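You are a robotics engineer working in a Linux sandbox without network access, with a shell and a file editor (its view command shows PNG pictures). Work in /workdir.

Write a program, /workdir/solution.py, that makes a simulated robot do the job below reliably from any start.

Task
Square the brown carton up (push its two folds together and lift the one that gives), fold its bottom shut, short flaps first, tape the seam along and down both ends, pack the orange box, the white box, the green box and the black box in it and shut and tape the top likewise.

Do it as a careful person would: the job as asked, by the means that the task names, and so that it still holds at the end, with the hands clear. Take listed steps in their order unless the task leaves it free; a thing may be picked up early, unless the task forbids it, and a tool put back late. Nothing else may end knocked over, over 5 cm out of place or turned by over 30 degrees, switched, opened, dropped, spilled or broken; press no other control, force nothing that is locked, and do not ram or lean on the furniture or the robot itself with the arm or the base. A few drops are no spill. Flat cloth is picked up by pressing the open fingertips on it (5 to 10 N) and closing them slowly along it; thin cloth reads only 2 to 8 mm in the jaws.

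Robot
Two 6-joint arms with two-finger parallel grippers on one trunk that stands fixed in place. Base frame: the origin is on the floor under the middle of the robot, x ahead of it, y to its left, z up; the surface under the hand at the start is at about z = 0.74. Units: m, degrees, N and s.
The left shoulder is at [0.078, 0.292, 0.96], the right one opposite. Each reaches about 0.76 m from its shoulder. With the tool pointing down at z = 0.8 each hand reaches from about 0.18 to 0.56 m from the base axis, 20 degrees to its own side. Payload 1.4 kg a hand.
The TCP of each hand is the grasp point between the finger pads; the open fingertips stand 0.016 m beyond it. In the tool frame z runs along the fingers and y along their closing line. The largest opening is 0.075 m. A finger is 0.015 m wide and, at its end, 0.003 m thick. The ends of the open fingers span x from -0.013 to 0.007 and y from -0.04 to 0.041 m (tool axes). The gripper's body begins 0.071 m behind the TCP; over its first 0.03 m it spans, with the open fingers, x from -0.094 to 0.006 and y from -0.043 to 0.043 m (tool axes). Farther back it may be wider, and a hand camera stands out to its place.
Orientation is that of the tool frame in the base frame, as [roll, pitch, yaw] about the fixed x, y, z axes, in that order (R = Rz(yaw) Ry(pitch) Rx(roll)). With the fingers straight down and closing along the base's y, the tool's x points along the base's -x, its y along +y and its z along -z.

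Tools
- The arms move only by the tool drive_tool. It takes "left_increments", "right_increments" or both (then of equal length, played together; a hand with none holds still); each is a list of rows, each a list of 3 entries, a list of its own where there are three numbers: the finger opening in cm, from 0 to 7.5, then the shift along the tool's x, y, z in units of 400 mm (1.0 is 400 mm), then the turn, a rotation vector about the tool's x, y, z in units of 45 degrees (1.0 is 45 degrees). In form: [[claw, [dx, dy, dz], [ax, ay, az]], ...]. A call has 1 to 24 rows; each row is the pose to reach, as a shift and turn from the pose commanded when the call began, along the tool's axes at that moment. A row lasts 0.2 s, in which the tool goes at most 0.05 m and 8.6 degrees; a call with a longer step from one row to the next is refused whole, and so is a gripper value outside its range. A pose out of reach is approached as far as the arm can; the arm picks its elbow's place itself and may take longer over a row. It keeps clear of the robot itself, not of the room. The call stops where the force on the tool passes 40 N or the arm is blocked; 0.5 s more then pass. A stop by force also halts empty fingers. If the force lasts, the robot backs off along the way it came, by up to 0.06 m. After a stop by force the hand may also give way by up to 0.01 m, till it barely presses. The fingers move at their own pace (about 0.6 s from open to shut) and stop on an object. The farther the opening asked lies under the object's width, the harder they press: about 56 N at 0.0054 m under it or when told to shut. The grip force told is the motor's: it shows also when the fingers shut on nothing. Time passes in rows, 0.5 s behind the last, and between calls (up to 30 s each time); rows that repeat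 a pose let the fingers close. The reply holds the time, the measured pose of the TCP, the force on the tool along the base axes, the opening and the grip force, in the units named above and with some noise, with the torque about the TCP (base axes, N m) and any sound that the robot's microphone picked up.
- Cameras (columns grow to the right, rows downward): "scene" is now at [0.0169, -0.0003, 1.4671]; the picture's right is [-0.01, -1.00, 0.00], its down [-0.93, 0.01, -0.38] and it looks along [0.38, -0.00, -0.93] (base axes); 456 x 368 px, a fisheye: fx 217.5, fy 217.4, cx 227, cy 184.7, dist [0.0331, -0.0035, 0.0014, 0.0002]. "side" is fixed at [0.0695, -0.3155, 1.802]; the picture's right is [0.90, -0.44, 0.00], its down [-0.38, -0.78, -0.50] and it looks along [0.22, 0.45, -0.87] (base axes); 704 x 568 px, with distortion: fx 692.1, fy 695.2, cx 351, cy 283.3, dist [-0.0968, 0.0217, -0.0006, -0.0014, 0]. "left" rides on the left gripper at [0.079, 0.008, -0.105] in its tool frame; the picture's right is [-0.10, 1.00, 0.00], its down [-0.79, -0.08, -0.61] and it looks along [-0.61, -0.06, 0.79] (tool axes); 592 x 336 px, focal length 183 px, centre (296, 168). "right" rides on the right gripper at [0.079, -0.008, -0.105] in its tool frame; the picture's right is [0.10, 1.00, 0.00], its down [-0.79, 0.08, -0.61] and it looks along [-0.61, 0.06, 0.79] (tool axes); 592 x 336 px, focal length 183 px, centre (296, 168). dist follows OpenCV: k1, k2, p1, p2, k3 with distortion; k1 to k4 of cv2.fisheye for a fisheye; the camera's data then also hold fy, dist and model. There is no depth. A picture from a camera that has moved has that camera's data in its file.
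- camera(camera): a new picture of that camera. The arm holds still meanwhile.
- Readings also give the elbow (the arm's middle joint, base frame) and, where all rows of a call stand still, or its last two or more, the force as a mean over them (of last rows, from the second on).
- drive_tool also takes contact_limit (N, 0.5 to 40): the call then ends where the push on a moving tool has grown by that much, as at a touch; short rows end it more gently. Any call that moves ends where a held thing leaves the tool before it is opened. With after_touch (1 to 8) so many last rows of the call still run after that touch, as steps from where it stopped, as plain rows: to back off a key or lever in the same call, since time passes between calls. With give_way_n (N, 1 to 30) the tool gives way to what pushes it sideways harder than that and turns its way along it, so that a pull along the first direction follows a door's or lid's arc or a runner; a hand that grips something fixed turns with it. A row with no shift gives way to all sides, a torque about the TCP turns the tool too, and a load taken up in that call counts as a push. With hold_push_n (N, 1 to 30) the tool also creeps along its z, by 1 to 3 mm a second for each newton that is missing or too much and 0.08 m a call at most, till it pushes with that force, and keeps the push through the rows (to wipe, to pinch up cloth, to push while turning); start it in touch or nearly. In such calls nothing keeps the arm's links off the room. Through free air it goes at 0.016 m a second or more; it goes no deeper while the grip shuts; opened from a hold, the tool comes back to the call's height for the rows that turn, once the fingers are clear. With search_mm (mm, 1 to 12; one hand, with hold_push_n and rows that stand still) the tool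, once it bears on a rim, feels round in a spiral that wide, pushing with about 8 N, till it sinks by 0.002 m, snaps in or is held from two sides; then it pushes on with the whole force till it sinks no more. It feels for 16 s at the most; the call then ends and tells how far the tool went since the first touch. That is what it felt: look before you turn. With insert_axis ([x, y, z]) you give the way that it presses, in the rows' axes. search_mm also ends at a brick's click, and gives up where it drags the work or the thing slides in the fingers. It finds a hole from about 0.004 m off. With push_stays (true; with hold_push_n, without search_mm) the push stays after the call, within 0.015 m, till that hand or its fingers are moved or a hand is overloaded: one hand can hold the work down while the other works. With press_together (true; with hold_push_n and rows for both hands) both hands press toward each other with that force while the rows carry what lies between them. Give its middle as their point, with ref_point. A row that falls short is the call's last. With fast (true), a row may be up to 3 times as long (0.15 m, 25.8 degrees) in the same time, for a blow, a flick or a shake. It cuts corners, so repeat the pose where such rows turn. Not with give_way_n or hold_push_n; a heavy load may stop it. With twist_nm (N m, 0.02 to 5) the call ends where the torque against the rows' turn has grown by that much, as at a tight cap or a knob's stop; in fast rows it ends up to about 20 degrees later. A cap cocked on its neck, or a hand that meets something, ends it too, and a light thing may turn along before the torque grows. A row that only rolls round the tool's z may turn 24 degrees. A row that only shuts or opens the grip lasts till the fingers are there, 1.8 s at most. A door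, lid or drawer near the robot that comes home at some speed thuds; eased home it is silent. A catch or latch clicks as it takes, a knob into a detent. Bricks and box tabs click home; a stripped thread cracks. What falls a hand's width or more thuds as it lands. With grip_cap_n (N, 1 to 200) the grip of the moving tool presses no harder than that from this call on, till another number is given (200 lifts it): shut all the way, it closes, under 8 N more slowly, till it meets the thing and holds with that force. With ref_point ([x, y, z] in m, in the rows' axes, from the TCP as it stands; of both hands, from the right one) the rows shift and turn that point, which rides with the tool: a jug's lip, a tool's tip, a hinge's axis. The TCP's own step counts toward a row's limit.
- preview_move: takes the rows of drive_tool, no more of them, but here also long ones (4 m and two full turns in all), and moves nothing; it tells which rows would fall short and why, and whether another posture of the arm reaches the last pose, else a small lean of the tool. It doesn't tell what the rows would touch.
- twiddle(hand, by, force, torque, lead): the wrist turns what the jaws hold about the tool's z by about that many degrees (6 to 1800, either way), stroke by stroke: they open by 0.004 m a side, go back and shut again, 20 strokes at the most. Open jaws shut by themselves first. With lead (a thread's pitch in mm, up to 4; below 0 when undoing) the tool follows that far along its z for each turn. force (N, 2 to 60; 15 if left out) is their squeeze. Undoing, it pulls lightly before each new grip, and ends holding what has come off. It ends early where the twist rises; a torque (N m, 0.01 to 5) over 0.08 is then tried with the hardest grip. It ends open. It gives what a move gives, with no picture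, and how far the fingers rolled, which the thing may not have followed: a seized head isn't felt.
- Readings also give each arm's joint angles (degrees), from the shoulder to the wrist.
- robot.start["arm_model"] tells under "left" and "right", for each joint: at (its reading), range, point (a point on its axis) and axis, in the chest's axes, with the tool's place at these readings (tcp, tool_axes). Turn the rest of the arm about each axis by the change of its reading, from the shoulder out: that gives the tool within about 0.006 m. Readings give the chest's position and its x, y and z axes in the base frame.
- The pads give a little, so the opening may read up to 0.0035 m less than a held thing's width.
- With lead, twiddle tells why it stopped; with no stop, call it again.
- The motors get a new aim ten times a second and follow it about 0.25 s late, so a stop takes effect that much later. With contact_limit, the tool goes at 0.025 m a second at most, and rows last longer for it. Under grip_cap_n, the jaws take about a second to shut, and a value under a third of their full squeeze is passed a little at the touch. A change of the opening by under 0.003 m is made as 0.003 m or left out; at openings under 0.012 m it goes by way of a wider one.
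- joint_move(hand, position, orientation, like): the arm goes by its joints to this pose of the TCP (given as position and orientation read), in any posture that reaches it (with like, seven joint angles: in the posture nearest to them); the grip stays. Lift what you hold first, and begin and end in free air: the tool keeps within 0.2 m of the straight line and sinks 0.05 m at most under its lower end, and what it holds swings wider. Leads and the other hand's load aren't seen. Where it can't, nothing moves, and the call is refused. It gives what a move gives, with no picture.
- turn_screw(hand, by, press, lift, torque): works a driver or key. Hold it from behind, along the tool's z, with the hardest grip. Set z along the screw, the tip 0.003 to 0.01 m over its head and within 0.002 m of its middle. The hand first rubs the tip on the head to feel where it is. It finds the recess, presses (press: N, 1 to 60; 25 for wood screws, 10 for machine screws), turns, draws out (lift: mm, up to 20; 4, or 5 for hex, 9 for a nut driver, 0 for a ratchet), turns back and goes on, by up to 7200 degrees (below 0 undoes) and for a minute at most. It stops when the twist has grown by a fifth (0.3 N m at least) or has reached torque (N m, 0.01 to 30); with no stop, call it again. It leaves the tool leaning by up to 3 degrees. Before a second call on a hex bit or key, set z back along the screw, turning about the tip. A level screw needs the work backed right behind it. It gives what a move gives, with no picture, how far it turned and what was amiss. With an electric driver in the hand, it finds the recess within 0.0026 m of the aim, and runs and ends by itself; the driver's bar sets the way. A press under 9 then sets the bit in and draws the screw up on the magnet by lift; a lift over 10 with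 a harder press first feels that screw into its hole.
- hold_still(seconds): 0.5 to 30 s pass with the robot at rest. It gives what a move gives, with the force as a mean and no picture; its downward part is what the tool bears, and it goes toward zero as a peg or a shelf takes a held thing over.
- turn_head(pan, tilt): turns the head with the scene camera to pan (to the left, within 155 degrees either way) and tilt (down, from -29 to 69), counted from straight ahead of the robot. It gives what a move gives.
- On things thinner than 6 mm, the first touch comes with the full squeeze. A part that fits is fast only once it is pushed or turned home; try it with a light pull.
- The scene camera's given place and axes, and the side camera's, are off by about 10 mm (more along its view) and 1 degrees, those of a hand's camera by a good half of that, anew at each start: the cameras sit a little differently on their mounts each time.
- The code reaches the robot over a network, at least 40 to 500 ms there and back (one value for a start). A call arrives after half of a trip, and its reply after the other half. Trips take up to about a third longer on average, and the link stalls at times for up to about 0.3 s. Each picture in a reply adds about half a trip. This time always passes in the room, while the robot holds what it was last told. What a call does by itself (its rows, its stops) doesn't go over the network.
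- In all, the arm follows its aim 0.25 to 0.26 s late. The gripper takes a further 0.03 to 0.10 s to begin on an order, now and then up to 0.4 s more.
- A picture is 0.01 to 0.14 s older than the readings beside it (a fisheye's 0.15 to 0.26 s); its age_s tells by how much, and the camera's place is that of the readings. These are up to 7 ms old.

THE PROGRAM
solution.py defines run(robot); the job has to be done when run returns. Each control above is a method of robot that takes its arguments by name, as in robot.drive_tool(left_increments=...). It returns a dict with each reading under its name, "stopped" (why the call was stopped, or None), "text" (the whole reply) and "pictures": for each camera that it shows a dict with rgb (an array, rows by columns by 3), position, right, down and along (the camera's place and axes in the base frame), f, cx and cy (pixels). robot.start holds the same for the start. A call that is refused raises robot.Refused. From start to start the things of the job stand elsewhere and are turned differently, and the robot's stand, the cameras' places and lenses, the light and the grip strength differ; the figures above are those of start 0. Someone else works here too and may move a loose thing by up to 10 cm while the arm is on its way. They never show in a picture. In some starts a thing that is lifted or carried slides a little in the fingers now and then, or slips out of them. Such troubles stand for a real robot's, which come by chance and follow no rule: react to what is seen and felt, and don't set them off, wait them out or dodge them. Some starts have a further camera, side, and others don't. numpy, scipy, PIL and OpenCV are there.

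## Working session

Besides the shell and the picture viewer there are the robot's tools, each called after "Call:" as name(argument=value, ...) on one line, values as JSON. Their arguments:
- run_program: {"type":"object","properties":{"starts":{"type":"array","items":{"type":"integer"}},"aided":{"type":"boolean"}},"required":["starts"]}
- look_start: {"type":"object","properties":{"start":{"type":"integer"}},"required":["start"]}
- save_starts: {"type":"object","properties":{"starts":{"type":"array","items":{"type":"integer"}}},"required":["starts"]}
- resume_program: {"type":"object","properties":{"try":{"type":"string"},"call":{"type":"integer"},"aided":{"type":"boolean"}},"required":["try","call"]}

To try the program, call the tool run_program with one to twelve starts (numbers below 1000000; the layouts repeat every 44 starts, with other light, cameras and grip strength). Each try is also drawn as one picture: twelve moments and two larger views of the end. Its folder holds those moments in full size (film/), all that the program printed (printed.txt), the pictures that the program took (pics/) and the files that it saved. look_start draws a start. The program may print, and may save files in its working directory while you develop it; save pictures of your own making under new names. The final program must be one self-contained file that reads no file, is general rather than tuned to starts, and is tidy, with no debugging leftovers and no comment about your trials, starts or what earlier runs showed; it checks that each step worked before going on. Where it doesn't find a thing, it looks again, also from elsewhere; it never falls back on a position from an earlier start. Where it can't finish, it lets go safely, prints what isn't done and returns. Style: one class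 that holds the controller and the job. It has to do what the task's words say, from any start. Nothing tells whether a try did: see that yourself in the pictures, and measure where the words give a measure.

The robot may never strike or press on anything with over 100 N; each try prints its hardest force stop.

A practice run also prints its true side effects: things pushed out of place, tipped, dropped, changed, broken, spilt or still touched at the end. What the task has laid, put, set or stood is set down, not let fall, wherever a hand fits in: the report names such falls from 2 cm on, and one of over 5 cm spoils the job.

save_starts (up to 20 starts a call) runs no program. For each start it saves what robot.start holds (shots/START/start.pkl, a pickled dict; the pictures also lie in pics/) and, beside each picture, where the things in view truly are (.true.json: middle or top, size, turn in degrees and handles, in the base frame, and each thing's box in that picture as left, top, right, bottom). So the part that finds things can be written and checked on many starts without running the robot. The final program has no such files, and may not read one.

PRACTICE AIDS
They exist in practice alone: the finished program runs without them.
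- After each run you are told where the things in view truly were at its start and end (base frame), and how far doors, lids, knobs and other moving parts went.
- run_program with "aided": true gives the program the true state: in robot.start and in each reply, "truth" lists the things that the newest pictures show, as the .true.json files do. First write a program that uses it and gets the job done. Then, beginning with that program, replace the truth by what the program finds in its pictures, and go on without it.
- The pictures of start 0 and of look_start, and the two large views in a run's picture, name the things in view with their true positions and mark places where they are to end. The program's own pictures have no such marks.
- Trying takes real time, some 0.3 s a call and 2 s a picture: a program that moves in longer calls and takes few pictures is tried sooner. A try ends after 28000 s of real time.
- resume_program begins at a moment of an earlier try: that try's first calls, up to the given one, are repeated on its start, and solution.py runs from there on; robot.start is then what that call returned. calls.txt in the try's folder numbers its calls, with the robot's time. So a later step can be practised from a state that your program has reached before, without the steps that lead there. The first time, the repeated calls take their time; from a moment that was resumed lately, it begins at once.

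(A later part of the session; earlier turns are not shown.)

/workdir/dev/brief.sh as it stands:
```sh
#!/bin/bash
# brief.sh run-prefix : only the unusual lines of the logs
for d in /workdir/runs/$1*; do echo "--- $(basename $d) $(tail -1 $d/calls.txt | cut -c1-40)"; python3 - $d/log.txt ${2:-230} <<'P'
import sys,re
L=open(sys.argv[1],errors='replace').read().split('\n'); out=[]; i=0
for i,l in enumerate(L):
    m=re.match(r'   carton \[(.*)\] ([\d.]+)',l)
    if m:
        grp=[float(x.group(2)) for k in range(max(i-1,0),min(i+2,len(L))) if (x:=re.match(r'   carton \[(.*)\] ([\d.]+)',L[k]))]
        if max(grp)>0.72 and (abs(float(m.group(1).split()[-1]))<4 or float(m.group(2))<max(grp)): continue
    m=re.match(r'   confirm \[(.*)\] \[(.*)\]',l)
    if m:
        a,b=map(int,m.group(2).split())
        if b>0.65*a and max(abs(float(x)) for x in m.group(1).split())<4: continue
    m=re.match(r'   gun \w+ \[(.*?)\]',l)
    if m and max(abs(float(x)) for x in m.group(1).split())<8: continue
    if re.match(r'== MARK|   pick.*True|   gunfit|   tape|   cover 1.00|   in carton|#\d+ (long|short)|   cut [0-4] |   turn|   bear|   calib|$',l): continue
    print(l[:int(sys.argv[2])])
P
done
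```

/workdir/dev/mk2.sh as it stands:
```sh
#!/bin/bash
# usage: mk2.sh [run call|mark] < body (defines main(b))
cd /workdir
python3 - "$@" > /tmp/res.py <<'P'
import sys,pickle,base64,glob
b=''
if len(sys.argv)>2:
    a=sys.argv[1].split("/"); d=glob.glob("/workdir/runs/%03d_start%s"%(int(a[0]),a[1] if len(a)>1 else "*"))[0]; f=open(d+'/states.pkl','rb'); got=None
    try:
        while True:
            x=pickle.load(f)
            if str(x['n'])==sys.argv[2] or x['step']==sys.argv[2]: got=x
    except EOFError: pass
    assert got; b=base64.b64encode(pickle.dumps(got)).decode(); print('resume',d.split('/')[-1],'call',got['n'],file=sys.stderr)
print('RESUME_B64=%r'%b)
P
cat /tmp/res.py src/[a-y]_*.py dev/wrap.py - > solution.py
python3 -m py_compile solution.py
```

```bash
cd /workdir; cat src/f_boxes.py; cat dev/wrap.py
```

```text
    # ---- The boxes. A box's place is its (x, y, yaw, underside). ----

    def find_row(self, view):
        """Places for the boxes side by side, on a bare stretch of the bench to the right of the mat."""
        places = level_grid(0.36, -0.48, TABLE, 80, 0.005)
        bare = is_colour(cv2.blur(sample(view['rgb'], project(view, places)), (3, 3)), 'grey')
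        free = (cv2.blur(bare.astype(np.float32), (79, 25)) > 0.99) & (np.abs(places[..., 0] - 0.36) < 0.07)
        if not free.any():
            raise Failure('there is no room for the boxes')
        x, y, _ = min(places[free], key=lambda place: 3 * abs(place[0] - 0.41) + abs(place[1] + 0.42))
        return [vec(x, y + 0.115 - 0.08 * i, 0, TABLE) for i in range(len(BOXES))]

    def find_box(self, colour, view, guess, reach, turn=90):
        """A box's place in a picture, within some reach of a guess, or None."""
        found, score = fit_box(view, colour, guess, reach, turn)
        if score < (0.62 if colour == 'white' else 0.48):
            return None
        on_flat = self.flat is not None and np.all(np.abs(((found - self.flat) * (1, 1, 0)) @ rot(Z, self.flat[2])) < FLAT / 2)
        return vec(*found[:2], guess[2] + wrap(found[2] - guess[2], 180), TABLE + on_flat * FLAT[2])

    def find_boxes(self, colours):
        """Finds boxes, by preference near where they were last."""
        def find(colour, view):
            places = [(self.boxes[colour], 0.14)] if colour in self.boxes else []
            found = (self.find_box(colour, view, *place) for place in places + [(vec(0.48, -0.03, 0, TABLE), 0.32)])
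            return next((place for place in found if place is not None), None)
        view = self.look('scene')
        for colour in colours:
            place = find(colour, view)
            self.boxes[colour] = self.seek(colour + ' box', functools.partial(find, colour)) if place is None else place

    def take_stock(self):
        """Finds the things on the bench, and chooses where the boxes are to wait and where the carton is to stand."""
        self.find_flat()
        self.find_gun()
        self.find_boxes(BOXES)
        view = self.look('scene')
        tote, score = locate(view, functools.partial(box_solids, size=TOTE), 'blue', (0.5, -0.32, 0), 0.15, 10)
        beyond = max(place[0] for place in self.boxes.values()) + 0.07
        self.fixtures = [((beyond + 0.5, 0, 0, TABLE), np.ones(3))] + [((*tote, TABLE), TOTE)] * int(score > 0.4)
        self.row = self.find_row(view)
        self.spot = vec(0.39, np.clip(0, self.gun_place[1] - 0.42, self.gun_place[1] - 0.28), -26)

    def obstacles(self, without=None):
        things = [(place, BOX) for colour, place in self.boxes.items() if colour != without] + self.fixtures
        return things + [((*self.gun_place, TABLE), GUN)] + [((*self.flat, TABLE), FLAT)] * (self.flat is not None)

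    def at_box(self, box, tilt, lean=0, back=0, height=0.014):
        """The pose of a hand that holds a box across, with its fingertips some way back from the box's middle."""
        frame = rot(Z, box[2])
        return tip_at(vec(*box[:2], box[3] + height) - back * frame[:, 0], frame @ rot(Y, -tilt) @ rot(X, lean) @ DOWN)

    def plan_grasp(self, colour, hands):
        """The best (cost, hand, box, tilt, lean, back, height) for picking a box up, or None if no hand can."""
        plans, obstacles = [], self.obstacles(colour)
        for hand, end, lean, tilt, back in itertools.product(hands, (0, 180), (0, -8, 8), range(0, 53, 4), (0, 0.012, 0.024, 0.034)):
            box = self.boxes[colour] + (0, 0, end, 0)
            hold = tilt, lean, back - 0.0002 * tilt, 0.014 + 0.001 * max(tilt - 44, 0)
            pose = self.at_box(box, *hold)
            margin = min(self.margin(hand, (pose[0] + rise * Z, pose[1])) for rise in (0, 0.05))
            if margin > 1 and (gap := clearance(pose, 0.066, obstacles)) > 0.002:
                cost = (tilt / 50 + abs(lean) / 6 + 60 * back + (hand == LEFT) + max(1 - margin / 8, 0) * 3
                        + max(0.008 - gap, 0) * 400)
                plans.append((cost, hand, box, *hold))
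        return min(plans, key=lambda plan: plan[0], default=None)

    def plan_turn(self, colour):
        """The best (cost, hand, poses) for drawing a box's near end round till it points at a hand, or None."""
        x, y, yaw, base = self.boxes[colour]
        plans, obstacles = [], self.obstacles(colour)
        for hand in HANDS:
            heading = bearing(vec(x, y) - arm_base(hand)[:2])
            for askew in wrap(yaw - heading, 180) + vec(0, -180, 180):
                if not 12 < abs(askew) < 115:
                    continue
                frame, side = rot(Z, heading + askew), np.sign(askew)
                pivot = vec(x, y, base + BOX[2] - 0.01) + 0.021 * frame[:, 0]
                for tilt, roll in itertools.product(range(10, 58, 4), (0, 90 * side * SIDE[hand])):
                    axes = facing(hand, 0, tilt, heading, roll)
                    overhang = 0.01 * np.tan(np.radians(tilt + (14 if roll else 0)))

                    def finger(turn, gap):
                        out = BOX[1] / 2 + 0.006 + gap + overhang * abs(np.sin(np.radians(askew - turn)))
                        return (*tip_on(pivot + rot(Z, -turn) @ frame @ (-0.047, -side * out, 0), axes), 0)
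                    poses = [finger(0, 0.006)] + [finger(turn, 0) for turn in np.linspace(0, askew - 5 * side, 8)]
                    margin = min(self.margin(hand, (poses[0][0] + rise * Z, axes)) for rise in (0, 0.04))
                    margin = min(margin, *(self.margin(hand, pose) for pose in poses))
                    if margin > 0 and (gap := min(clearance(pose, 0, obstacles) for pose in poses)) > 0:
                        reach = np.hypot(x - arm_base(hand)[0], y - arm_base(hand)[1])
                        cost = tilt / 30 + abs(askew) / 60 + 20 * reach + max(1 - margin / 8, 0) * 2 + max(0.008 - gap, 0) * 400
                        plans.append((cost, hand, poses))
        return min(plans, key=lambda plan: plan[0], default=None)

    def above(self, hand, pose):
        """A pose high over another, from which the hand can swing clear of what lies on the bench."""
        return self.reaching(hand, lambda axes: (pose[0] + 0.12 * Z - 0.04 * pose[1][:, 2] * (1, 1, 0), axes), pose[1])

    def descend(self, hand, pose, gap):
        """Comes down from above to a pose, with a stop a gap short of it to get the position right."""
        self.move(**{hand: (pose[0] + (gap + 0.025) * Z, pose[1])})
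        self.settle(**{hand: (pose[0] + gap * Z, pose[1])}, tolerance=0.002, tries=2)
        self.move(**{hand: pose[:2]}, step=0.007, hold=1)

    def withdraw(self, hand):
        self.move(**{hand: [self.shifted(hand, 0.05 * Z), self.above(hand, self.aim[hand])]}, step=0.03)

    def turn_box(self, hand, poses):
        self.swing(**{hand: (*self.above(hand, poses[0]), 0)})
        self.descend(hand, poses[0], 0.018)
        self.move(**{hand: poses}, step=0.006, hold=1)
        self.withdraw(hand)

    def holds_box(self, hand):
        return abs(self.opening(hand) - BOX[1] + 0.001) < 0.006

    def pick_box(self, colour, hand, box, *hold):
        """Picks a box up, after a last look at it from close by; tells if the hand holds it."""
        self.swing(**{hand: (*self.above(hand, self.at_box(box, *hold)), 6.6)}, hold=2)
        seen = self.find_box(colour, self.look(hand), box, 0.03, 20)
        if seen is None or np.linalg.norm(seen[:2] - box[:2]) > 0.015 or abs(seen[2] - box[2]) > 18:
            return False
        self.descend(hand, self.at_box(seen, *hold), 0.027)
        self.grip(hand, 0)
        if not self.holds_box(hand):
            self.grip(hand, OPEN)
            self.withdraw(hand)
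            return False
        self.move(**{hand: self.shifted(hand, 0.07 * Z)}, step=0.025)
        return True

    def set_box_down(self, colour, hand, places, tilt, lean, back, height):
        """Carries the held box, low and on the near side of the bench, to the best of some places and sets it down."""
        def merit(place):
            pose = self.at_box(place, tilt, 0, back, height)
            return min(self.margin(hand, pose) / 20, clearance(pose, 0.062, self.obstacles(colour)) / 0.01)
        place = max(places, key=merit)
        position, axes = self.at_box(place, tilt, 0, back, height - 0.001)
        self.swing(**{hand: (vec(position[0], np.clip(position[1], -0.14, 0.14), position[2] + 0.075), axes)})
        self.move(**{hand: (position + 0.075 * Z, axes)})
        self.release_box(hand, (position, axes))
        self.boxes[colour] = place

    def release_box(self, hand, pose):
        self.descend(hand, pose, 0.012)
        self.grip(hand, 6.2, 3)
        self.withdraw(hand)

    def recover_box(self, colour, hand):
        """Lets go after a carry that was cut short, and notes where the box has to be looked for."""
        if self.holds_box(hand):
            self.lower(hand, 0.2, 6, 0.005)
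        self.boxes[colour] = vec(*self.tip(hand)[:2], 0, TABLE)
        self.grip(hand, OPEN)
        self.withdraw(hand)

    def move_box(self, colour, hand, box, tilt, *hold):
        """Takes a box to the row, or to the top of the flat carton if it needs a better grasp; tells if it is in the row."""
        to_row = hand == RIGHT and tilt < 38
        if to_row:
            places = [slot for slot in self.row if all(np.linalg.norm(slot[:2] - other[:2]) > 0.06
                                                       for name, other in self.boxes.items() if name != colour)]
        else:
            frame, room = rot(Z, self.flat[2])[:2, :2], FLAT[:2] / 2 - 0.055
            relay = self.flat[:2] + frame @ np.clip(((0.38, -0.02) - self.flat[:2]) @ frame, -room, room)
            places = [vec(*relay, yaw, TABLE + FLAT[2]) for yaw in range(-40, 31, 10)]
        try:
            if self.pick_box(colour, hand, box, tilt, *hold):
                self.set_box_down(colour, hand, places or self.row, tilt, *hold)
                return to_row
        except Stopped:
            self.recover_box(colour, hand)
        return False

    def line_boxes_up(self):
        """Clears the boxes off the mat into a row on the right, within reach for packing."""
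        waiting = list(BOXES)
        for _ in range(24):
            self.find_boxes(waiting)
            relayed = [colour for colour in waiting if self.boxes[colour][3] > TABLE or self.boxes[colour][1] < -0.25]
            plans = {colour: plan for colour in relayed if (plan := self.plan_grasp(colour, [RIGHT]))}
            plans = plans or {colour: plan for colour in waiting if (plan := self.plan_grasp(colour, HANDS))}
            if plans:
                colour = min(plans, key=lambda colour: plans[colour][0])
                if self.move_box(colour, *plans[colour][1:]):
                    waiting.remove(colour)
            else:
                turns = [plan for plan in map(self.plan_turn, waiting) if plan]
                if not turns:
                    raise Failure(f'the {waiting[0]} box is out of reach')
                self.turn_box(*min(turns, key=lambda plan: plan[0])[1:])
            self.park(*HANDS)
            if not waiting:
                self.fixtures = self.fixtures[1:]
                return
        raise Failure('the boxes could not be lined up')

    # Where the boxes go in the carton: along it, the height under them, and how far they lean as they are let go.
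    BERTHS = ((-0.0625, 0.009, 18), (-0.001, 0.005, 0), (-0.064, 0.044, 20), (-0.001, 0.039, 0))

    def stow_box(self, carton, berth, hold):
        """Lowers the held box between the open flaps, across the carton, and lets it go where it touches down."""
        centre, frame = carton
        along, base, lean = berth
        place = centre * (1, 1, 0) + frame @ (along, -0.012, TABLE + base)
        position, axes = self.at_box(vec(*place[:2], bearing(frame[:, 1]), place[2]), *hold)
        edge, turn = place + BOX[1] / 2 * frame[:, 0], rot(frame[:, 1], lean)
        position, axes = edge + turn @ (position - edge), turn @ axes
        inward = 0.001 * lean * frame[:, 0]
        over = (position + inward) * (1, 1, 0) + (TABLE + 0.225) * Z
        over = self.reaching(RIGHT, lambda axes: (over, axes), axes, 3)
        self.move(right=self.shifted(RIGHT, (over[0][2] - self.aim[RIGHT][0][2]) * Z))
        self.swing(right=over)
        self.settle(right=over, tolerance=0.002, tries=2)
        self.confirm_carton()
        self.move(right=(position + inward + 0.06 * Z, axes), step=0.02)
        self.settle(right=(position + inward / 3 + 0.04 * Z, axes), tolerance=0.002, tries=2)
        self.move(right=(position + 0.014 * Z, axes), step=0.01)
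        self.lower(RIGHT, 0.021, 5)
        if not self.holds_box(RIGHT) or self.pose(RIGHT)[0][2] > position[2] + 0.014:
            raise Failure('a box did not go into its place')
        self.grip(RIGHT, 5.5, 3)
        self.move(right=[self.shifted(RIGHT, -0.04 * axes[:, 2]), (over[0] - 0.03 * Z, over[1])], step=0.015)

    def pack_box(self, colour, berth):
        carton, hold = self.place_carton(upright, ALL_UP), (10, 0, 0.015, 0.019)
        self.find_boxes([colour])
        x, y, yaw, base = self.boxes[colour]
        box = vec(x, y, wrap(yaw, 180), base)
        if not self.pick_box(colour, RIGHT, box, *hold):
            raise Failure(f'the {colour} box was missed')
        try:
            self.stow_box(carton, berth, hold)
        except Failure:
            if self.holds_box(RIGHT):
                self.back_off(RIGHT)
                self.swing(right=self.above(RIGHT, self.at_box(box, *hold)))
                self.release_box(RIGHT, self.at_box(box, *hold))
            raise
        del self.boxes[colour]
        self.park(RIGHT)

# ---- dev wrapper ----
import builtins,pickle,base64,json,time,traceback
np.set_printoptions(precision=4,suppress=True,linewidth=220)
_LOG=open('log.txt','w')
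def print(*a): builtins.print(*a,file=_LOG,flush=True)
RESUME=pickle.loads(base64.b64decode(RESUME_B64)) if RESUME_B64 else None
V=vec; _S=[]
def _logged(name,fmt):
    f=globals()[name]
    def g(*a,**k):
        r=f(*a,**k); t=fmt(r,*a,**k)
        if t: print('  ',t)
        return r
    globals()[name]=g
_logged('fit_carton',lambda r,v,sh,*a:'carton %s %.2f %s'%(r[0].round(3),r[1],getattr(sh,'keywords','')))
_logged('tape_cover',lambda r,*a:'cover %.2f'%r)
_logged('fit_box',lambda r,v,c,*a:_S[0].box_show(c,v,*r))
_logged('fit_outline',lambda r,b,x0,sp,c,*a:'calib %s'%r[1].sum(0) if len(x0)>9 else 'confirm %s %s'%((r[0]*(1000,1000,1)).round(),r[1][0]) if b.__name__=='moved' else 'gunfit %s %s'%(r[0].round(3),r[1][0]) if c=='red' else '')
class Proxy:
    def __init__(p,robot):
        p.robot=robot; p.n=RESUME['n'] if RESUME else 0; p.f=open('states.pkl','wb'); p.Refused=robot.Refused; p.start=robot.start
        p.truth={}; p.note(robot.start); p.owner=None; p.j=open('calls.jsonl','w')
        if 'left_position' not in p.start: p.start=robot.hold_still(seconds=0.5); p.n+=1; p.note(p.start)
    def note(p,r):
        if r.get('truth'): p.truth={t['name']:t for t in r['truth']}
    def dump(p,step=None):
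        pickle.dump({'n':p.n,'step':step,'vars':{k:v for k,v in vars(p.owner).items() if k not in('robot','reading','views')}},p.f); p.f.flush()
    def __getattr__(p,name):
        def call(**kw):
            p.n+=1
            r=getattr(p.robot,name)(**kw); p.note(r)
            p.j.write(json.dumps({'n':p.n,'name':name,'r':{k:v for k,v in r.items() if k not in('pictures','text')}},default=str)+'\n'); p.j.flush()
            if r.get('stopped'): print('#%d STOPPED'%p.n,r['stopped'][:110])
            for k in r:
                if 'out of reach' in k or (k=='heard' and set(r[k].split(', '))-{'rip','snap'}): print('#%d'%p.n,k[:25],str(r[k])[:150])
            return r
        return call
class Dev(CartonPacker):
    def __init__(s,robot):
        super().__init__(Proxy(robot)); s.robot.owner=s; s.views=[]; s.trace=[]; s.done=0; _S.append(s)
        if RESUME: vars(s).update(RESUME['vars'])
    def T(s,name): return s.robot.truth.get(name)
    def mark(s,name):
        s.robot.dump(name); print('== MARK',name,'call',s.robot.n,'t=%.0f'%s.reading['clock'])
    def steps(s):
        def wrap_(i,name,f):
            def g():
                try: f()
                except Exception as e:
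                    s.flush(); print('#%d FAILED'%s.robot.n,name,'|',str(e)[:90],'|','<'.join(x.name for x in traceback.extract_tb(e.__traceback__)[:0:-1])); s.show(); s.robot.dump('fail'); raise
                s.done=i+1; s.mark(name)
            return g
        names='calibrated stock lined squared stood bottom tape1 over orange white green black top tape2 home'.split()
        all_=[(n,wrap_(i,n,f)) for i,(n,(_,f)) in enumerate(zip(names,super().steps()))]
        return all_[s.done:names.index(globals().get('LAST','home'))+1]
    def play(s,rows,**kw):
        for h in rows:
            bad=min(min(*(q-RANGES[:,0]),*(RANGES[:,1]-q)) for q,c in rows[h])
            if bad<-1: print('!! joint limit',h,round(bad,1),[q.round() for q,c in rows[h] if min(*(q-RANGES[:,0]),*(RANGES[:,1]-q))==bad][0],'<'.join(x.name for x in traceback.extract_stack()[-2:-5:-1]))
        try: super().play(rows,**kw)
        finally: s.robot.dump()
    def look(s,c):
        if c=='side':
            try: s.robot.camera(camera=c); s.robot.dump()
            except s.robot.Refused: pass
            return
        v=super().look(c); s.robot.dump()
        s.views.append(dict(v,rgb=v['rgb'].astype(np.uint8),n=s.robot.n,truth=dict(s.robot.truth),why=[x.name for x in traceback.extract_stack()[-8:-1]])); return v
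    def draw(s,carton,*a,**k):
        try: return super().draw(carton,*a,**k)
        finally: h=str(s.reading.get('heard')); s.trace.append('%d,%d,%d/%d,%d'%(*(s.roller(carton)*1000).round(),*(s.force(RIGHT)@carton[1]).round()[::2])+'*'*('rip' in h)+'!'*('snap' in h))
    def flush(s):
        if s.trace: print('   tape',' '.join(s.trace)); s.trace=[]
    def cut_tape(s,c): s.flush(); s.mark('down'); n=s.robot.n; super().cut_tape(c); print('   cut',s.robot.n-n-2,s.heard)
    def start_tape(s,c): s.gun_show(RIGHT); s.mark('held'); super().start_tape(c)
    def hand_over(s,g,t): s.gun_show(g); super().hand_over(g,t)
    def pick_box(s,c,h,box,*hold): r=super().pick_box(c,h,box,*hold); print('   pick',c,h,np.round(hold,3),s.opening(h),r); return r
    def turn_box(s,*a): print('   turn'); super().turn_box(*a)
    def stow_box(s,carton,*a):
        super().stow_box(carton,*a); c,F=carton
        if s.robot.truth: s.look(RIGHT); print('   in carton',*[(n,(((V(*t['centre'])-c*(1,1,0))@F-(0,0,0.757))*1000).round().astype(int).tolist(),round(wrap(t['yaw']-bearing(F[:,1]),180)),t['tilt']) for n in BOXES if (t:=s.T(n+' box')) and t['centre'][1]>-0.2])
    def push_long_flap(s,*a): super().push_long_flap(*a); s.show('long')
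    def bear_down(s,h,*a): r=super().bear_down(h,*a); print('   bear',h,round(r*1000,1),s.force(h).round()); return r
    def push_short_flaps(s,*a): super().push_short_flaps(*a); s.show('short',())
    def gun_show(s,h):
        g=s.T('red tape gun'); p,G=s.gun_pose(h)
        if g: print('   gun',h,((V(*g['centre'])-p)@G*1000).round(),((V(*g['handles'][0])-p)@G*1000+(93,17,0)).round() if 'handles' in g else '')
    def box_show(s,c,v,p,sc):
        t=s.T(c+' box')
        if t:
            e=V(*(p[:2]-t['centre'][:2])*1000,wrap(p[2]-t['yaw'],180))
            if np.abs(e).max()>9 or sc<0.55: return 'see %s %s %s %.2f %s'%(c,v['camera'],e.round(),sc,'tilt %s'%t['tilt'] if t['tilt'] else '')
        elif sc<0.55: return 'see %s %s %s %.2f'%(c,v['camera'],p.round(3),sc)
    def show(s,t='',hands=HANDS):
        c=s.T('brown carton') or {}
        if c or hands: print('#%d'%s.robot.n,t,*[f"{h[0]}{s.tip(h).round(3)} F{s.force(h).round()}" for h in hands],' '.join(sorted(f"{x['name'][13:].replace(' flap','').replace(' bottom','B').replace(' top','T')}={x['now']:.0f}" for x in s.robot.truth.values() if 'now' in x and abs(x['now'])>2 and 'left wall' not in x['name'] and 'back wall' not in x['name'])),c.get('centre',''),c.get('yaw',''),c.get('tilt',''))
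def main(b): b.run()
def run(robot):
    b=Dev(robot)
    try: main(b)
    except BaseException: print(traceback.format_exc()[-900:])
    finally:
        b.robot.dump('end'); pickle.dump(b.views,open('views.pkl','wb'))
```

```bash
cd /workdir; cp -r src /tmp/src_ctx11a; dev/mk2.sh < /dev/null
```

```text
(no output)
```

Call:
run_program(starts=[0,4,2,1], aided=true)

```text
start 0: the program ran to its end; ended at 473 s after 252 calls; force stops 0; side effects: none; picture: runs/072_start0/film.png
truly, at the start (base frame, m): orange box middle [0.312, -0.105, 0.757], turned -161.0 degrees; brown carton inside top [0.213, 0.156, 0.808], turned -80.0 degrees; white box middle [0.494, 0.079, 0.757], turned -22.0 degrees; green box middle [0.468, -0.028, 0.757], turned 59.0 degrees; black box middle [0.493, 0.218, 0.757], turned -96.0 degrees; brown carton left wall middle [0.247, 0.193, 0.748], turned to 2.0 degrees (shut 90.0, open 0.0); brown carton left top flap middle [0.321, 0.206, 0.748], turned to 0.0 degrees (shut 90.0, open 0.0); brown carton front top flap middle [0.33, 0.177, 0.742], turned to 0.0 degrees (shut 90.0, open 0.0); brown carton left bottom flap middle [0.173, 0.18, 0.748], turned to 0.0 degrees (shut 90.0, open 0.0); brown carton front bottom flap middle [0.175, 0.149, 0.742], turned to 0.0 degrees (shut 90.0, open 0.0); brown carton back wall middle [0.275, 0.035, 0.75], turned to 178.0 degrees (shut 90.0, open 0.0); blue case middle [0.5, -0.272, 0.761], turned -90.0 degrees; brown carton back top flap middle [0.353, 0.049, 0.75], turned to 0.0 degrees (shut 90.0, open 0.0); brown carton back bottom flap middle [0.197, 0.022, 0.75], turned to 0.0 degrees (shut 90.0, open 0.0); brown carton right wall middle [0.28, 0.006, 0.744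], turned to 2.0 degrees (shut 90.0, open 0.0); brown carton right top flap middle [0.354, 0.019, 0.744], turned to -0.0 degrees (shut 90.0, open 0.0)
truly, at the end (base frame, m): brown carton middle [0.371, -0.076, 0.851], turned -23.0 degrees; orange box middle [0.311, -0.303, 0.757], turned 179.0 degrees; brown carton inside top [0.398, -0.015, 0.891], turned -23.0 degrees; white box middle [0.307, -0.381, 0.757], turned -1.0 degrees; green box middle [0.307, -0.461, 0.757], turned -1.0 degrees; black box middle [0.309, -0.54, 0.757], turned 179.0 degrees; roll hub middle [0.24, 0.555, 0.756], turned -90.0 degrees; white guide roller middle [0.355, 0.535, 0.762], turned -90.0 degrees; clamp disc middle [0.25, 0.695, 0.747], turned -90.0 degrees; black guide roller middle [0.42, 0.535, 0.762], turned -90.0 degrees; red tape gun middle [0.367, 0.376, 0.769], turned 1.0 degrees; guard film roll middle [0.24, 0.835, 0.755], turned -90.0 degrees; red end cap middle [0.49, 0.535, 0.747], turned 90.0 degrees
truly, parts that move: brown carton left wall turns from 90 (shut) to 0 (open) degrees: 2 at the start, 2 to 135.1 on the way, 88.1 at the end; brown carton left top flap turns from 90 (shut) to 0 (open) degrees: 0 at the start, 0 to 4.7 on the way, 1.2 at the end; brown carton front top flap turns from 90 (shut) to 0 (open) degrees: 0 at the start, 0 to 5.4 on the way, 1.4 at the end; brown carton left bottom flap turns from 90 (shut) to 0 (open) degrees: 0 at the start, 0 to 109.6 on the way, 59.8 at the end; brown carton front bottom flap turns from 90 (shut) to 0 (open) degrees: 0 at the start, -2.6 to 0.3 on the way, -1.4 at the end; brown carton back wall turns from 90 (shut) to 0 (open) degrees: 178 at the start, 45 to 178 on the way, 91.9 at the end; brown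 carton back top flap turns from 90 (shut) to 0 (open) degrees: 0 at the start, -0.4 to 1 on the way, 0.9 at the end; brown carton back bottom flap turns from 90 (shut) to 0 (open) degrees: 0 at the start, -22.9 to 0 on the way, -7.8 at the end

start 4: the program ran to its end; ended at 587 s after 282 calls; force stops 0; side effects: none; picture: runs/072_start4/film.png
truly, at the start (base frame, m): orange box middle [0.459, -0.033, 0.757], turned -56.0 degrees; brown carton inside top [0.257, 0.195, 0.808], turned -78.0 degrees; white box middle [0.563, -0.037, 0.757], turned 119.0 degrees; green box middle [0.549, 0.167, 0.757], turned 134.0 degrees; black box middle [0.57, 0.298, 0.757], turned 37.0 degrees; brown carton left wall middle [0.29, 0.233, 0.748], turned to 2.0 degrees (shut 90.0, open 0.0); brown carton left top flap middle [0.363, 0.249, 0.748], turned to 0.0 degrees (shut 90.0, open 0.0); brown carton front top flap middle [0.373, 0.22, 0.742], turned to 0.0 degrees (shut 90.0, open 0.0); brown carton left bottom flap middle [0.216, 0.218, 0.748], turned to 0.0 degrees (shut 90.0, open 0.0); brown carton front bottom flap middle [0.219, 0.187, 0.742], turned to 0.0 degrees (shut 90.0, open 0.0); red tape gun middle [0.329, 0.432, 0.769], turned 6.0 degrees; brown carton back wall middle [0.323, 0.077, 0.75], turned to 178.0 degrees (shut 90.0, open 0.0); brown carton back top flap middle [0.4, 0.093, 0.75], turned to 0.0 degrees (shut 90.0, open 0.0); brown carton back bottom flap middle [0.246, 0.06, 0.75], turned to 0.0 degrees (shut 90.0, open 0.0); brown carton right wall middle [0.329, 0.047, 0.744], turned to 2.0 degrees (shut 90.0, open 0.0); brown carton right top flap middle [0.403, 0.063, 0.744], turned to -0.0 degrees (shut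 90.0, open 0.0)
truly, at the end (base frame, m): brown carton middle [0.369, -0.054, 0.851], turned -30.0 degrees; orange box middle [0.319, -0.304, 0.757], turned -1.0 degrees; brown carton inside top [0.403, 0.004, 0.891], turned -30.0 degrees; white box middle [0.32, -0.383, 0.757], turned 179.0 degrees; green box middle [0.316, -0.464, 0.757], turned 179.0 degrees; black box middle [0.316, -0.543, 0.757], turned -1.0 degrees; roll hub middle [0.24, 0.605, 0.756], turned -90.0 degrees; red tape gun middle [0.329, 0.432, 0.769], turned 6.0 degrees; white guide roller middle [0.355, 0.585, 0.762], turned -90.0 degrees; clamp disc middle [0.25, 0.745, 0.747], turned -90.0 degrees; black guide roller middle [0.42, 0.585, 0.762], turned -90.0 degrees; red end cap middle [0.49, 0.585, 0.747], turned 90.0 degrees
truly, parts that move: brown carton left wall turns from 90 (shut) to 0 (open) degrees: 2 at the start, 2 to 135.1 on the way, 88 at the end; brown carton left top flap turns from 90 (shut) to 0 (open) degrees: 0 at the start, 0 to 6 on the way, 1.2 at the end; brown carton front top flap turns from 90 (shut) to 0 (open) degrees: 0 at the start, 0 to 9.3 on the way, 1.8 at the end; brown carton left bottom flap turns from 90 (shut) to 0 (open) degrees: 0 at the start, 0 to 103.5 on the way, 58.9 at the end; brown carton front bottom flap turns from 90 (shut) to 0 (open) degrees: 0 at the start, -1.7 to 0.2 on the way, -1.4 at the end; brown carton back wall turns from 90 (shut) to 0 (open) degrees: 178 at the start, 45 to 178 on the way, 92 at the end; brown carton back top flap turns from 90 (shut) to 0 (open) degrees: 0 at the start, -1.1 to 1.1 on the way, 0.9 at the end; brown carton back bottom flap turns from 90 (shut) to 0 (open) degrees: 0 at the start,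 -28.1 to 0 on the way, -9.4 at the end

start 2: the program ran to its end; ended at 653 s after 353 calls; force stops 0; side effects: none; picture: runs/072_start2/film.png
truly, at the start (base frame, m): orange box middle [0.466, -0.05, 0.757], turned 125.0 degrees; brown carton inside top [0.274, 0.194, 0.808], turned -83.0 degrees; white box middle [0.593, 0.025, 0.757], turned -21.0 degrees; green box middle [0.513, 0.125, 0.757], turned -16.0 degrees; black box middle [0.572, 0.213, 0.757], turned -100.0 degrees; brown carton left wall middle [0.31, 0.229, 0.748], turned to 2.0 degrees (shut 90.0, open 0.0); brown carton left top flap middle [0.384, 0.238, 0.748], turned to 0.0 degrees (shut 90.0, open 0.0); brown carton left bottom flap middle [0.235, 0.22, 0.748], turned to 0.0 degrees (shut 90.0, open 0.0); brown carton front top flap middle [0.392, 0.209, 0.742], turned to 0.0 degrees (shut 90.0, open 0.0); brown carton front bottom flap middle [0.235, 0.189, 0.742], turned to 0.0 degrees (shut 90.0, open 0.0); brown carton back wall middle [0.329, 0.07, 0.75], turned to 178.0 degrees (shut 90.0, open 0.0); brown carton back top flap middle [0.408, 0.08, 0.75], turned to 0.0 degrees (shut 90.0, open 0.0); brown carton back bottom flap middle [0.251, 0.06, 0.75], turned to 0.0 degrees (shut 90.0, open 0.0); red tape gun middle [0.391, 0.434, 0.769], turned 12.0 degrees; brown carton right wall middle [0.333, 0.04, 0.744], turned to 2.0 degrees (shut 90.0, open 0.0); brown carton right top flap middle [0.408, 0.049, 0.744], turned to -0.0 degrees (shut 90.0, open 0.0)
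truly, at the end (base frame, m): brown carton middle [0.339, -0.057, 0.851], turned -31.0 degrees; orange box middle [0.365, -0.306, 0.757], turned 180.0 degrees; brown carton inside top [0.373, 0.001, 0.891], turned -31.0 degrees; white box middle [0.364, -0.544, 0.757], turned 0.0 degrees; green box middle [0.364, -0.385, 0.757], turned 0.0 degrees; black box middle [0.367, -0.465, 0.757], turned 179.0 degrees; roll hub middle [0.29, 0.605, 0.756], turned -90.0 degrees; white guide roller middle [0.405, 0.585, 0.762], turned -90.0 degrees; clamp disc middle [0.3, 0.745, 0.747], turned -90.0 degrees; black guide roller middle [0.47, 0.585, 0.762], turned -90.0 degrees
truly, parts that move: brown carton left wall turns from 90 (shut) to 0 (open) degrees: 2 at the start, 2 to 135 on the way, 89.3 at the end; brown carton left top flap turns from 90 (shut) to 0 (open) degrees: 0 at the start, 0 to 5.5 on the way, 1 at the end; brown carton left bottom flap turns from 90 (shut) to 0 (open) degrees: 0 at the start, 0 to 167.9 on the way, 98.3 at the end; brown carton front top flap turns from 90 (shut) to 0 (open) degrees: 0 at the start, 0 to 5.4 on the way, 2.1 at the end; brown carton front bottom flap turns from 90 (shut) to 0 (open) degrees: 0 at the start, -1.8 to 90.8 on the way, 53.1 at the end; brown carton back wall turns from 90 (shut) to 0 (open) degrees: 178 at the start, 45 to 178 on the way, 90.7 at the end; brown carton back top flap turns from 90 (shut) to 0 (open) degrees: 0 at the start, -1.3 to 2.8 on the way, -0.6 at the end; brown carton back bottom flap turns from 90 (shut) to 0 (open) degrees: 0 at the start, -19.6 to 90.8 on the way, 53 at the end

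start 1: the program ran to its end; ended at 1351 s after 789 calls; force stops 1, the hardest at 40 N; side effects: none; picture: runs/072_start1/film.png
truly, at the start (base frame, m): orange box middle [0.474, -0.158, 0.757], turned 171.0 degrees; brown carton inside top [0.294, 0.043, 0.808], turned -108.0 degrees; white box middle [0.522, -0.072, 0.757], turned 25.0 degrees; green box middle [0.589, 0.079, 0.757], turned -113.0 degrees; black box middle [0.509, 0.188, 0.757], turned -154.0 degrees; brown carton left bottom flap middle [0.269, 0.083, 0.748], turned to 0.0 degrees (shut 90.0, open 0.0); brown carton left wall middle [0.341, 0.06, 0.748], turned to 2.0 degrees (shut 90.0, open 0.0); brown carton front bottom flap middle [0.257, 0.055, 0.742], turned to 0.0 degrees (shut 90.0, open 0.0); brown carton left top flap middle [0.412, 0.037, 0.748], turned to 0.0 degrees (shut 90.0, open 0.0); brown carton front top flap middle [0.407, 0.007, 0.742], turned to 0.0 degrees (shut 90.0, open 0.0); red tape gun middle [0.411, 0.339, 0.769], turned 12.0 degrees; brown carton back bottom flap middle [0.217, -0.069, 0.75], turned to 0.0 degrees (shut 90.0, open 0.0); brown carton back wall middle [0.292, -0.092, 0.75], turned to 178.0 degrees (shut 90.0, open 0.0); brown carton back top flap middle [0.368, -0.116, 0.75], turned to 0.0 degrees (shut 90.0, open 0.0); brown carton right bottom flap middle [0.212, -0.098, 0.744], turned to -0.0 degrees (shut 90.0, open 0.0); brown carton right wall middle [0.283, -0.121, 0.744], turned to 2.0 degrees (shut 90.0, open 0.0)
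truly, at the end (base frame, m): brown carton middle [0.36, -0.058, 0.787], turned 152.0 degrees; orange box middle [0.328, 0.019, 0.764], turned -119.0 degrees; brown carton inside top [0.392, 0.001, 0.748], turned 152.0 degrees; white box middle [0.382, -0.006, 0.76], turned 61.0 degrees; green box middle [0.328, 0.024, 0.798], turned -116.0 degrees; black box middle [0.384, -0.003, 0.794], turned -118.0 degrees; roll hub middle [0.29, 0.505, 0.756], turned -90.0 degrees; clamp disc middle [0.3, 0.645, 0.747], turned -90.0 degrees; white guide roller middle [0.405, 0.485, 0.762], turned -90.0 degrees; black guide roller middle [0.47, 0.485, 0.762], turned -90.0 degrees; red tape gun middle [0.414, 0.34, 0.769], turned 14.0 degrees; guard film roll middle [0.29, 0.785, 0.755], turned -90.0 degrees
truly, parts that move: brown carton left bottom flap turns from 90 (shut) to 0 (open) degrees: 0 at the start, 0 to 166.4 on the way, 94.8 at the end; brown carton left wall turns from 90 (shut) to 0 (open) degrees: 2 at the start, 2 to 135.1 on the way, 87.1 at the end; brown carton front bottom flap turns from 90 (shut) to 0 (open) degrees: 0 at the start, -2.4 to 90.6 on the way, 90 at the end; brown carton left top flap turns from 90 (shut) to 0 (open) degrees: 0 at the start, 0 to 166.1 on the way, 98.2 at the end; brown carton front top flap turns from 90 (shut) to 0 (open) degrees: 0 at the start, -1.6 to 90.6 on the way, 90.1 at the end; brown carton back bottom flap turns from 90 (shut) to 0 (open) degrees: 0 at the start, -18.7 to 90.6 on the way, 90 at the end; brown carton back wall turns from 90 (shut) to 0 (open) degrees: 178 at the start, 45 to 178 on the way, 92.9 at the end; brown carton back top flap turns from 90 (shut) to 0 (open) degrees: 0 at the start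, -0.8 to 90.4 on the way, 88.8 at the end
```

```bash
cd /workdir; dev/brief.sh 072 260
```

```text
--- 072_start0 252 473.2 s drive_tool
#208 STOPPED stopped in row 20 (left hand): the force on the tool changed by as much as was asked; the commanded pose now l
#208 FAILED bottom | stopped in row 20 (left hand): the force on the tool changed by as much as was asked; the  | play<play<move<follow<push_short_flaps<push_short_flaps<fold_short_flaps<fold_bottom
#208  l[ 0.335 -0.01   0.891] F[ 0. -1.  6.] r[ 0.439 -0.043  0.883] F[4. 2. 3.] backB=-8 frontT=5 leftB=101 right wall=87 rightB=106 [0.365, -0.07, 0.851] -26.0 90
   carton [  0.399  -0.009 -26.933  -2.534] 0.00 {'upper': (0, 0, 0, 0)}
   carton [  0.396  -0.009 -26.517  -2.53 ] 0.61 {'upper': (0, 95, 0, 95)}
   confirm [ 0. -0. -1.] [49 23]
#223 STOPPED stopped in row 21 (left hand): the force on the tool changed by as much as was asked; the commanded pose now l
#223 FAILED bottom | stopped in row 21 (left hand): the force on the tool changed by as much as was asked; the  | play<play<move<follow<push_short_flaps<push_short_flaps<fold_short_flaps<fold_bottom
#223  l[ 0.341 -0.009  0.884] F[ 2. -2.  3.] r[ 0.432 -0.045  0.877] F[-1. -1.  2.] backB=-8 frontB=-3 frontT=5 leftB=110 right wall=88 rightB=112 [0.364, -0.071, 0.851] -27.0 90
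   carton [  0.399  -0.016 -23.509  -1.877] 0.00 {'upper': (0, 0, 0, 0)}
   carton [  0.397  -0.017 -22.685  -1.865] 0.62 {'upper': (0, 95, 0, 95)}
   confirm [0. 1. 0.] [32  1]
#234 FAILED bottom | the carton is not where it was | confirm_carton<push_short_flaps<push_short_flaps<fold_short_flaps<fold_bottom
#234  l[0.277 0.008 0.944] F[-2.  1.  2.] r[ 0.502 -0.073  0.948] F[1. 1. 1.] backB=-8 leftB=60 right wall=88 rightB=63 [0.371, -0.076, 0.851] -23.0 90
   carton [  0.399  -0.016 -23.541  -1.871] 0.00 {'upper': (0, 0, 0, 0)}
   carton [  0.396  -0.017 -22.152  -1.728] 0.62 {'upper': (0, 95, 0, 95)}
   confirm [0. 1. 0.] [33  1]
#245 FAILED bottom | the carton is not where it was | confirm_carton<push_short_flaps<push_short_flaps<fold_short_flaps<fold_bottom
#245  l[0.276 0.007 0.945] F[-1. -0.  1.] r[ 0.501 -0.072  0.946] F[2. 1. 1.] backB=-8 leftB=60 right wall=88 rightB=63 [0.371, -0.076, 0.851] -23.0 90
!! joint limit right -2.1 [ 20.  56.  22.  90.  62. -52.] move<back_off<let_go
Stopped, as the carton is not where it was. Not done: bottom, tape1, over, orange, white, green, black, top, tape2, home.
--- 072_start1 789 1350.8 s camera
   see white right [10.  1. -0.] 0.97 
#67 STOPPED stopped in row 7 (right hand): the arm was blocked; the commanded pose is now the measured one
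   see green right [11.  7. -0.] 0.89 
#147 STOPPED stopped in row 2 (right hand): the arm was blocked; the commanded pose is now the measured one
#149 right hand out of reach,  row 2 (row 2: the arm is stretched; short by 0.012 m and 0.0 degrees)
#149 FAILED lined | right hand out of reach, approached as far as the arm can | play<play<move<withdraw<recover_box<move_box<line_boxes_up
#149  l[0.174 0.511 0.993] F[-0. -1. -1.] r[0.596 0.085 0.823] F[-0.  0.  0.]    
   see green right [10.  6. -0.] 0.90 
#225 STOPPED stopped in row 5 (right hand): the force on the tool passed its limit at 40 N (the readings are from after the
   see green right [10.  7.  0.] 0.88 
   gun left [-10.  -1.  -0.] [-10.  -1.   1.]
#485 FAILED over | the carton did not turn over | turn_over
#485  l[0.178 0.513 0.993] F[0. 1. 1.] r[ 0.161 -0.553  1.01 ] F[ 0.  1. -2.]  [0.345, -0.059, 0.794] 161.0 93
#509 STOPPED stopped in row 9 (right hand): the force on the tool changed by as much as was asked; the commanded pose now l
   cover 0.00
   carton [  0.39    0.002 -26.931   0.808] 0.71 {'upper': (0, 0, 0, 0)}
   see green scene [11.  0.  0.] 0.81 
   gun left [-9. -2. -1.] [-10.   0.   1.]
The carton is packed, and shut and taped at both ends.
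--- 072_start2 353 653.1 s drive_tool
   carton [ 0.312  0.141  6.711 -0.104] 0.71 
   carton [ 0.312  0.141  6.679 -0.101] 0.70 
!! joint limit left -1.5 [ 6. 76. 14. 90. 92. 85.] move<pick_box<pick_box
   see black scene [-5. -0.  6.] 0.54 tilt 2
   carton [  0.388   0.014 -23.962  -2.791] 0.62 {'upper': (0, 95, 0, 95)}
   confirm [-0. -0.  0.] [80 52]
   carton [  0.386   0.011 -23.591  -4.096] 0.92 {'upper': (52, 95, 52, 95)}
#272 STOPPED stopped in row 7 (left hand): the held thing left the tool; the commanded pose is now the measured one
#272 FAILED tape1 | stopped in row 7 (left hand): the held thing left the tool; the commanded pose is now the  | play<play<move<take_gun<tape_seam
#272  l[0.383 0.42  0.906] F[ 0. -0. -1.] r[ 0.163 -0.521  0.998] F[-1.  0.  1.] backB=53 [0.358, -0.05, 0.851] -24.0 90
#289 STOPPED stopped in row 17 (left hand): the held thing left the tool; the commanded pose is now the measured one
#289 heard thud
#289 FAILED tape1 | stopped in row 17 (left hand): the held thing left the tool; the commanded pose is now the | play<play<swing<hand_over<hand_over<tape_seam
#289  l[0.471 0.143 1.055] F[-2.  0. -1.] r[ 0.436 -0.301  1.072] F[ 2. -0.  1.] backB=53 frontB=53 leftB=98 rightB=97 [0.298, -0.121, 0.851] -51.0 90
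#323 FAILED tape1 | the tape gun is not where it was | grasp_gun<take_gun<tape_seam
#323  l[0.472 0.052 0.905] F[-2.  2.  2.] r[ 0.163 -0.521  0.998] F[ 1. -1.  1.] backB=55 frontB=53 frontT=3 leftB=98 right wall=89 rightB=97 [0.338, -0.057, 0.851] -31.0 90
   carton [  0.372   0.002 -30.916  -1.089] 0.71 {'upper': (52, 95, 52, 95)}
   carton [  0.374   0.001 -30.958   0.866] 0.60 {'upper': (90, 95, 90, 95)}
#346 FAILED tape1 | the tape gun is not where it was | grasp_gun<take_gun<tape_seam
#346  l[0.471 0.066 0.904] F[-3.  2. -0.] r[ 0.164 -0.521  0.998] F[ 0. -2.  1.] backB=53 frontB=53 leftB=98 right wall=89 rightB=97 [0.339, -0.057, 0.851] -31.0 90
Stopped, as the tape gun is not where it was. Not done: tape1, over, orange, white, green, black, top, tape2, home.
--- 072_start4 282 586.9 s drive_tool
   carton [  0.402   0.007 -27.072  -3.796] 0.72 {'upper': (0, 0, 0, 0)}
   carton [  0.401   0.007 -26.874  -4.242] 0.73 {'upper': (0, 0, 0, 0)}
#227 STOPPED stopped in row 20 (left hand): the force on the tool changed by as much as was asked; the commanded pose now l
#227 FAILED bottom | stopped in row 20 (left hand): the force on the tool changed by as much as was asked; the  | play<play<move<follow<push_short_flaps<push_short_flaps<fold_short_flaps<fold_bottom
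#227  l[0.34  0.004 0.889] F[ 1. -1.  7.] r[ 0.444 -0.028  0.882] F[4. 2. 3.] backB=-8 frontT=5 leftB=101 right wall=87 rightB=109 [0.366, -0.056, 0.851] -26.0 90
   carton [  0.402   0.005 -26.496  -2.143] 0.43 {'upper': (0, 0, 0, 0)}
   carton [  0.4     0.005 -25.157  -2.552] 0.60 {'upper': (0, 95, 0, 95)}
   confirm [-1. -0. -1.] [49 23]
#243 STOPPED stopped in row 22 (left hand): the force on the tool changed by as much as was asked; the commanded pose now l
#243 FAILED bottom | stopped in row 22 (left hand): the force on the tool changed by as much as was asked; the  | play<play<move<follow<push_short_flaps<push_short_flaps<fold_short_flaps<fold_bottom
#243  l[ 0.34  -0.003  0.886] F[-1.  1. 10.] r[ 0.438 -0.03   0.875] F[-1.  0.  1.] backB=-9 frontT=9 leftB=104 rightB=114 [0.363, -0.063, 0.851] -27.0 89
   carton [  0.408   0.006 -30.311  -1.905] 0.45 {'upper': (0, 0, 0, 0)}
   carton [  0.406   0.006 -29.161  -2.305] 0.60 {'upper': (0, 95, 0, 95)}
   confirm [-1.  0. -1.] [55 33]
#259 STOPPED stopped in row 20 (left hand): the force on the tool changed by as much as was asked; the commanded pose now l
#259 FAILED bottom | stopped in row 20 (left hand): the force on the tool changed by as much as was asked; the  | play<play<move<follow<push_short_flaps<push_short_flaps<fold_short_flaps<fold_bottom
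#259  l[0.352 0.01  0.89 ] F[ 0. -1.  4.] r[ 0.44  -0.032  0.885] F[-0.  0.  1.] backB=-9 frontT=5 leftB=99 rightB=105 [0.368, -0.053, 0.851] -30.0 90
   carton [  0.408   0.005 -30.199  -1.98 ] 0.44 {'upper': (0, 0, 0, 0)}
   carton [  0.406   0.005 -28.807  -2.747] 0.57 {'upper': (0, 95, 0, 95)}
   confirm [-0.  0. -1.] [53 30]
#275 STOPPED stopped in row 20 (left hand): the force on the tool changed by as much as was asked; the commanded pose now l
#275 FAILED bottom | stopped in row 20 (left hand): the force on the tool changed by as much as was asked; the  | play<play<move<follow<push_short_flaps<push_short_flaps<fold_short_flaps<fold_bottom
#275  l[0.349 0.005 0.89 ] F[-0.  0.  6.] r[ 0.44  -0.032  0.888] F[-2. -1.  0.] backB=-9 frontT=5 leftB=100 rightB=100 [0.368, -0.055, 0.851] -30.0 90
Stopped, as stopped in row 20 (left hand): the force on the tool changed by as much as was asked; the commanded pose now lies on the row's line, as far along as the tool got. Not done: bottom, tape1, over, orange, white, green, black, top, tape2, home.
```

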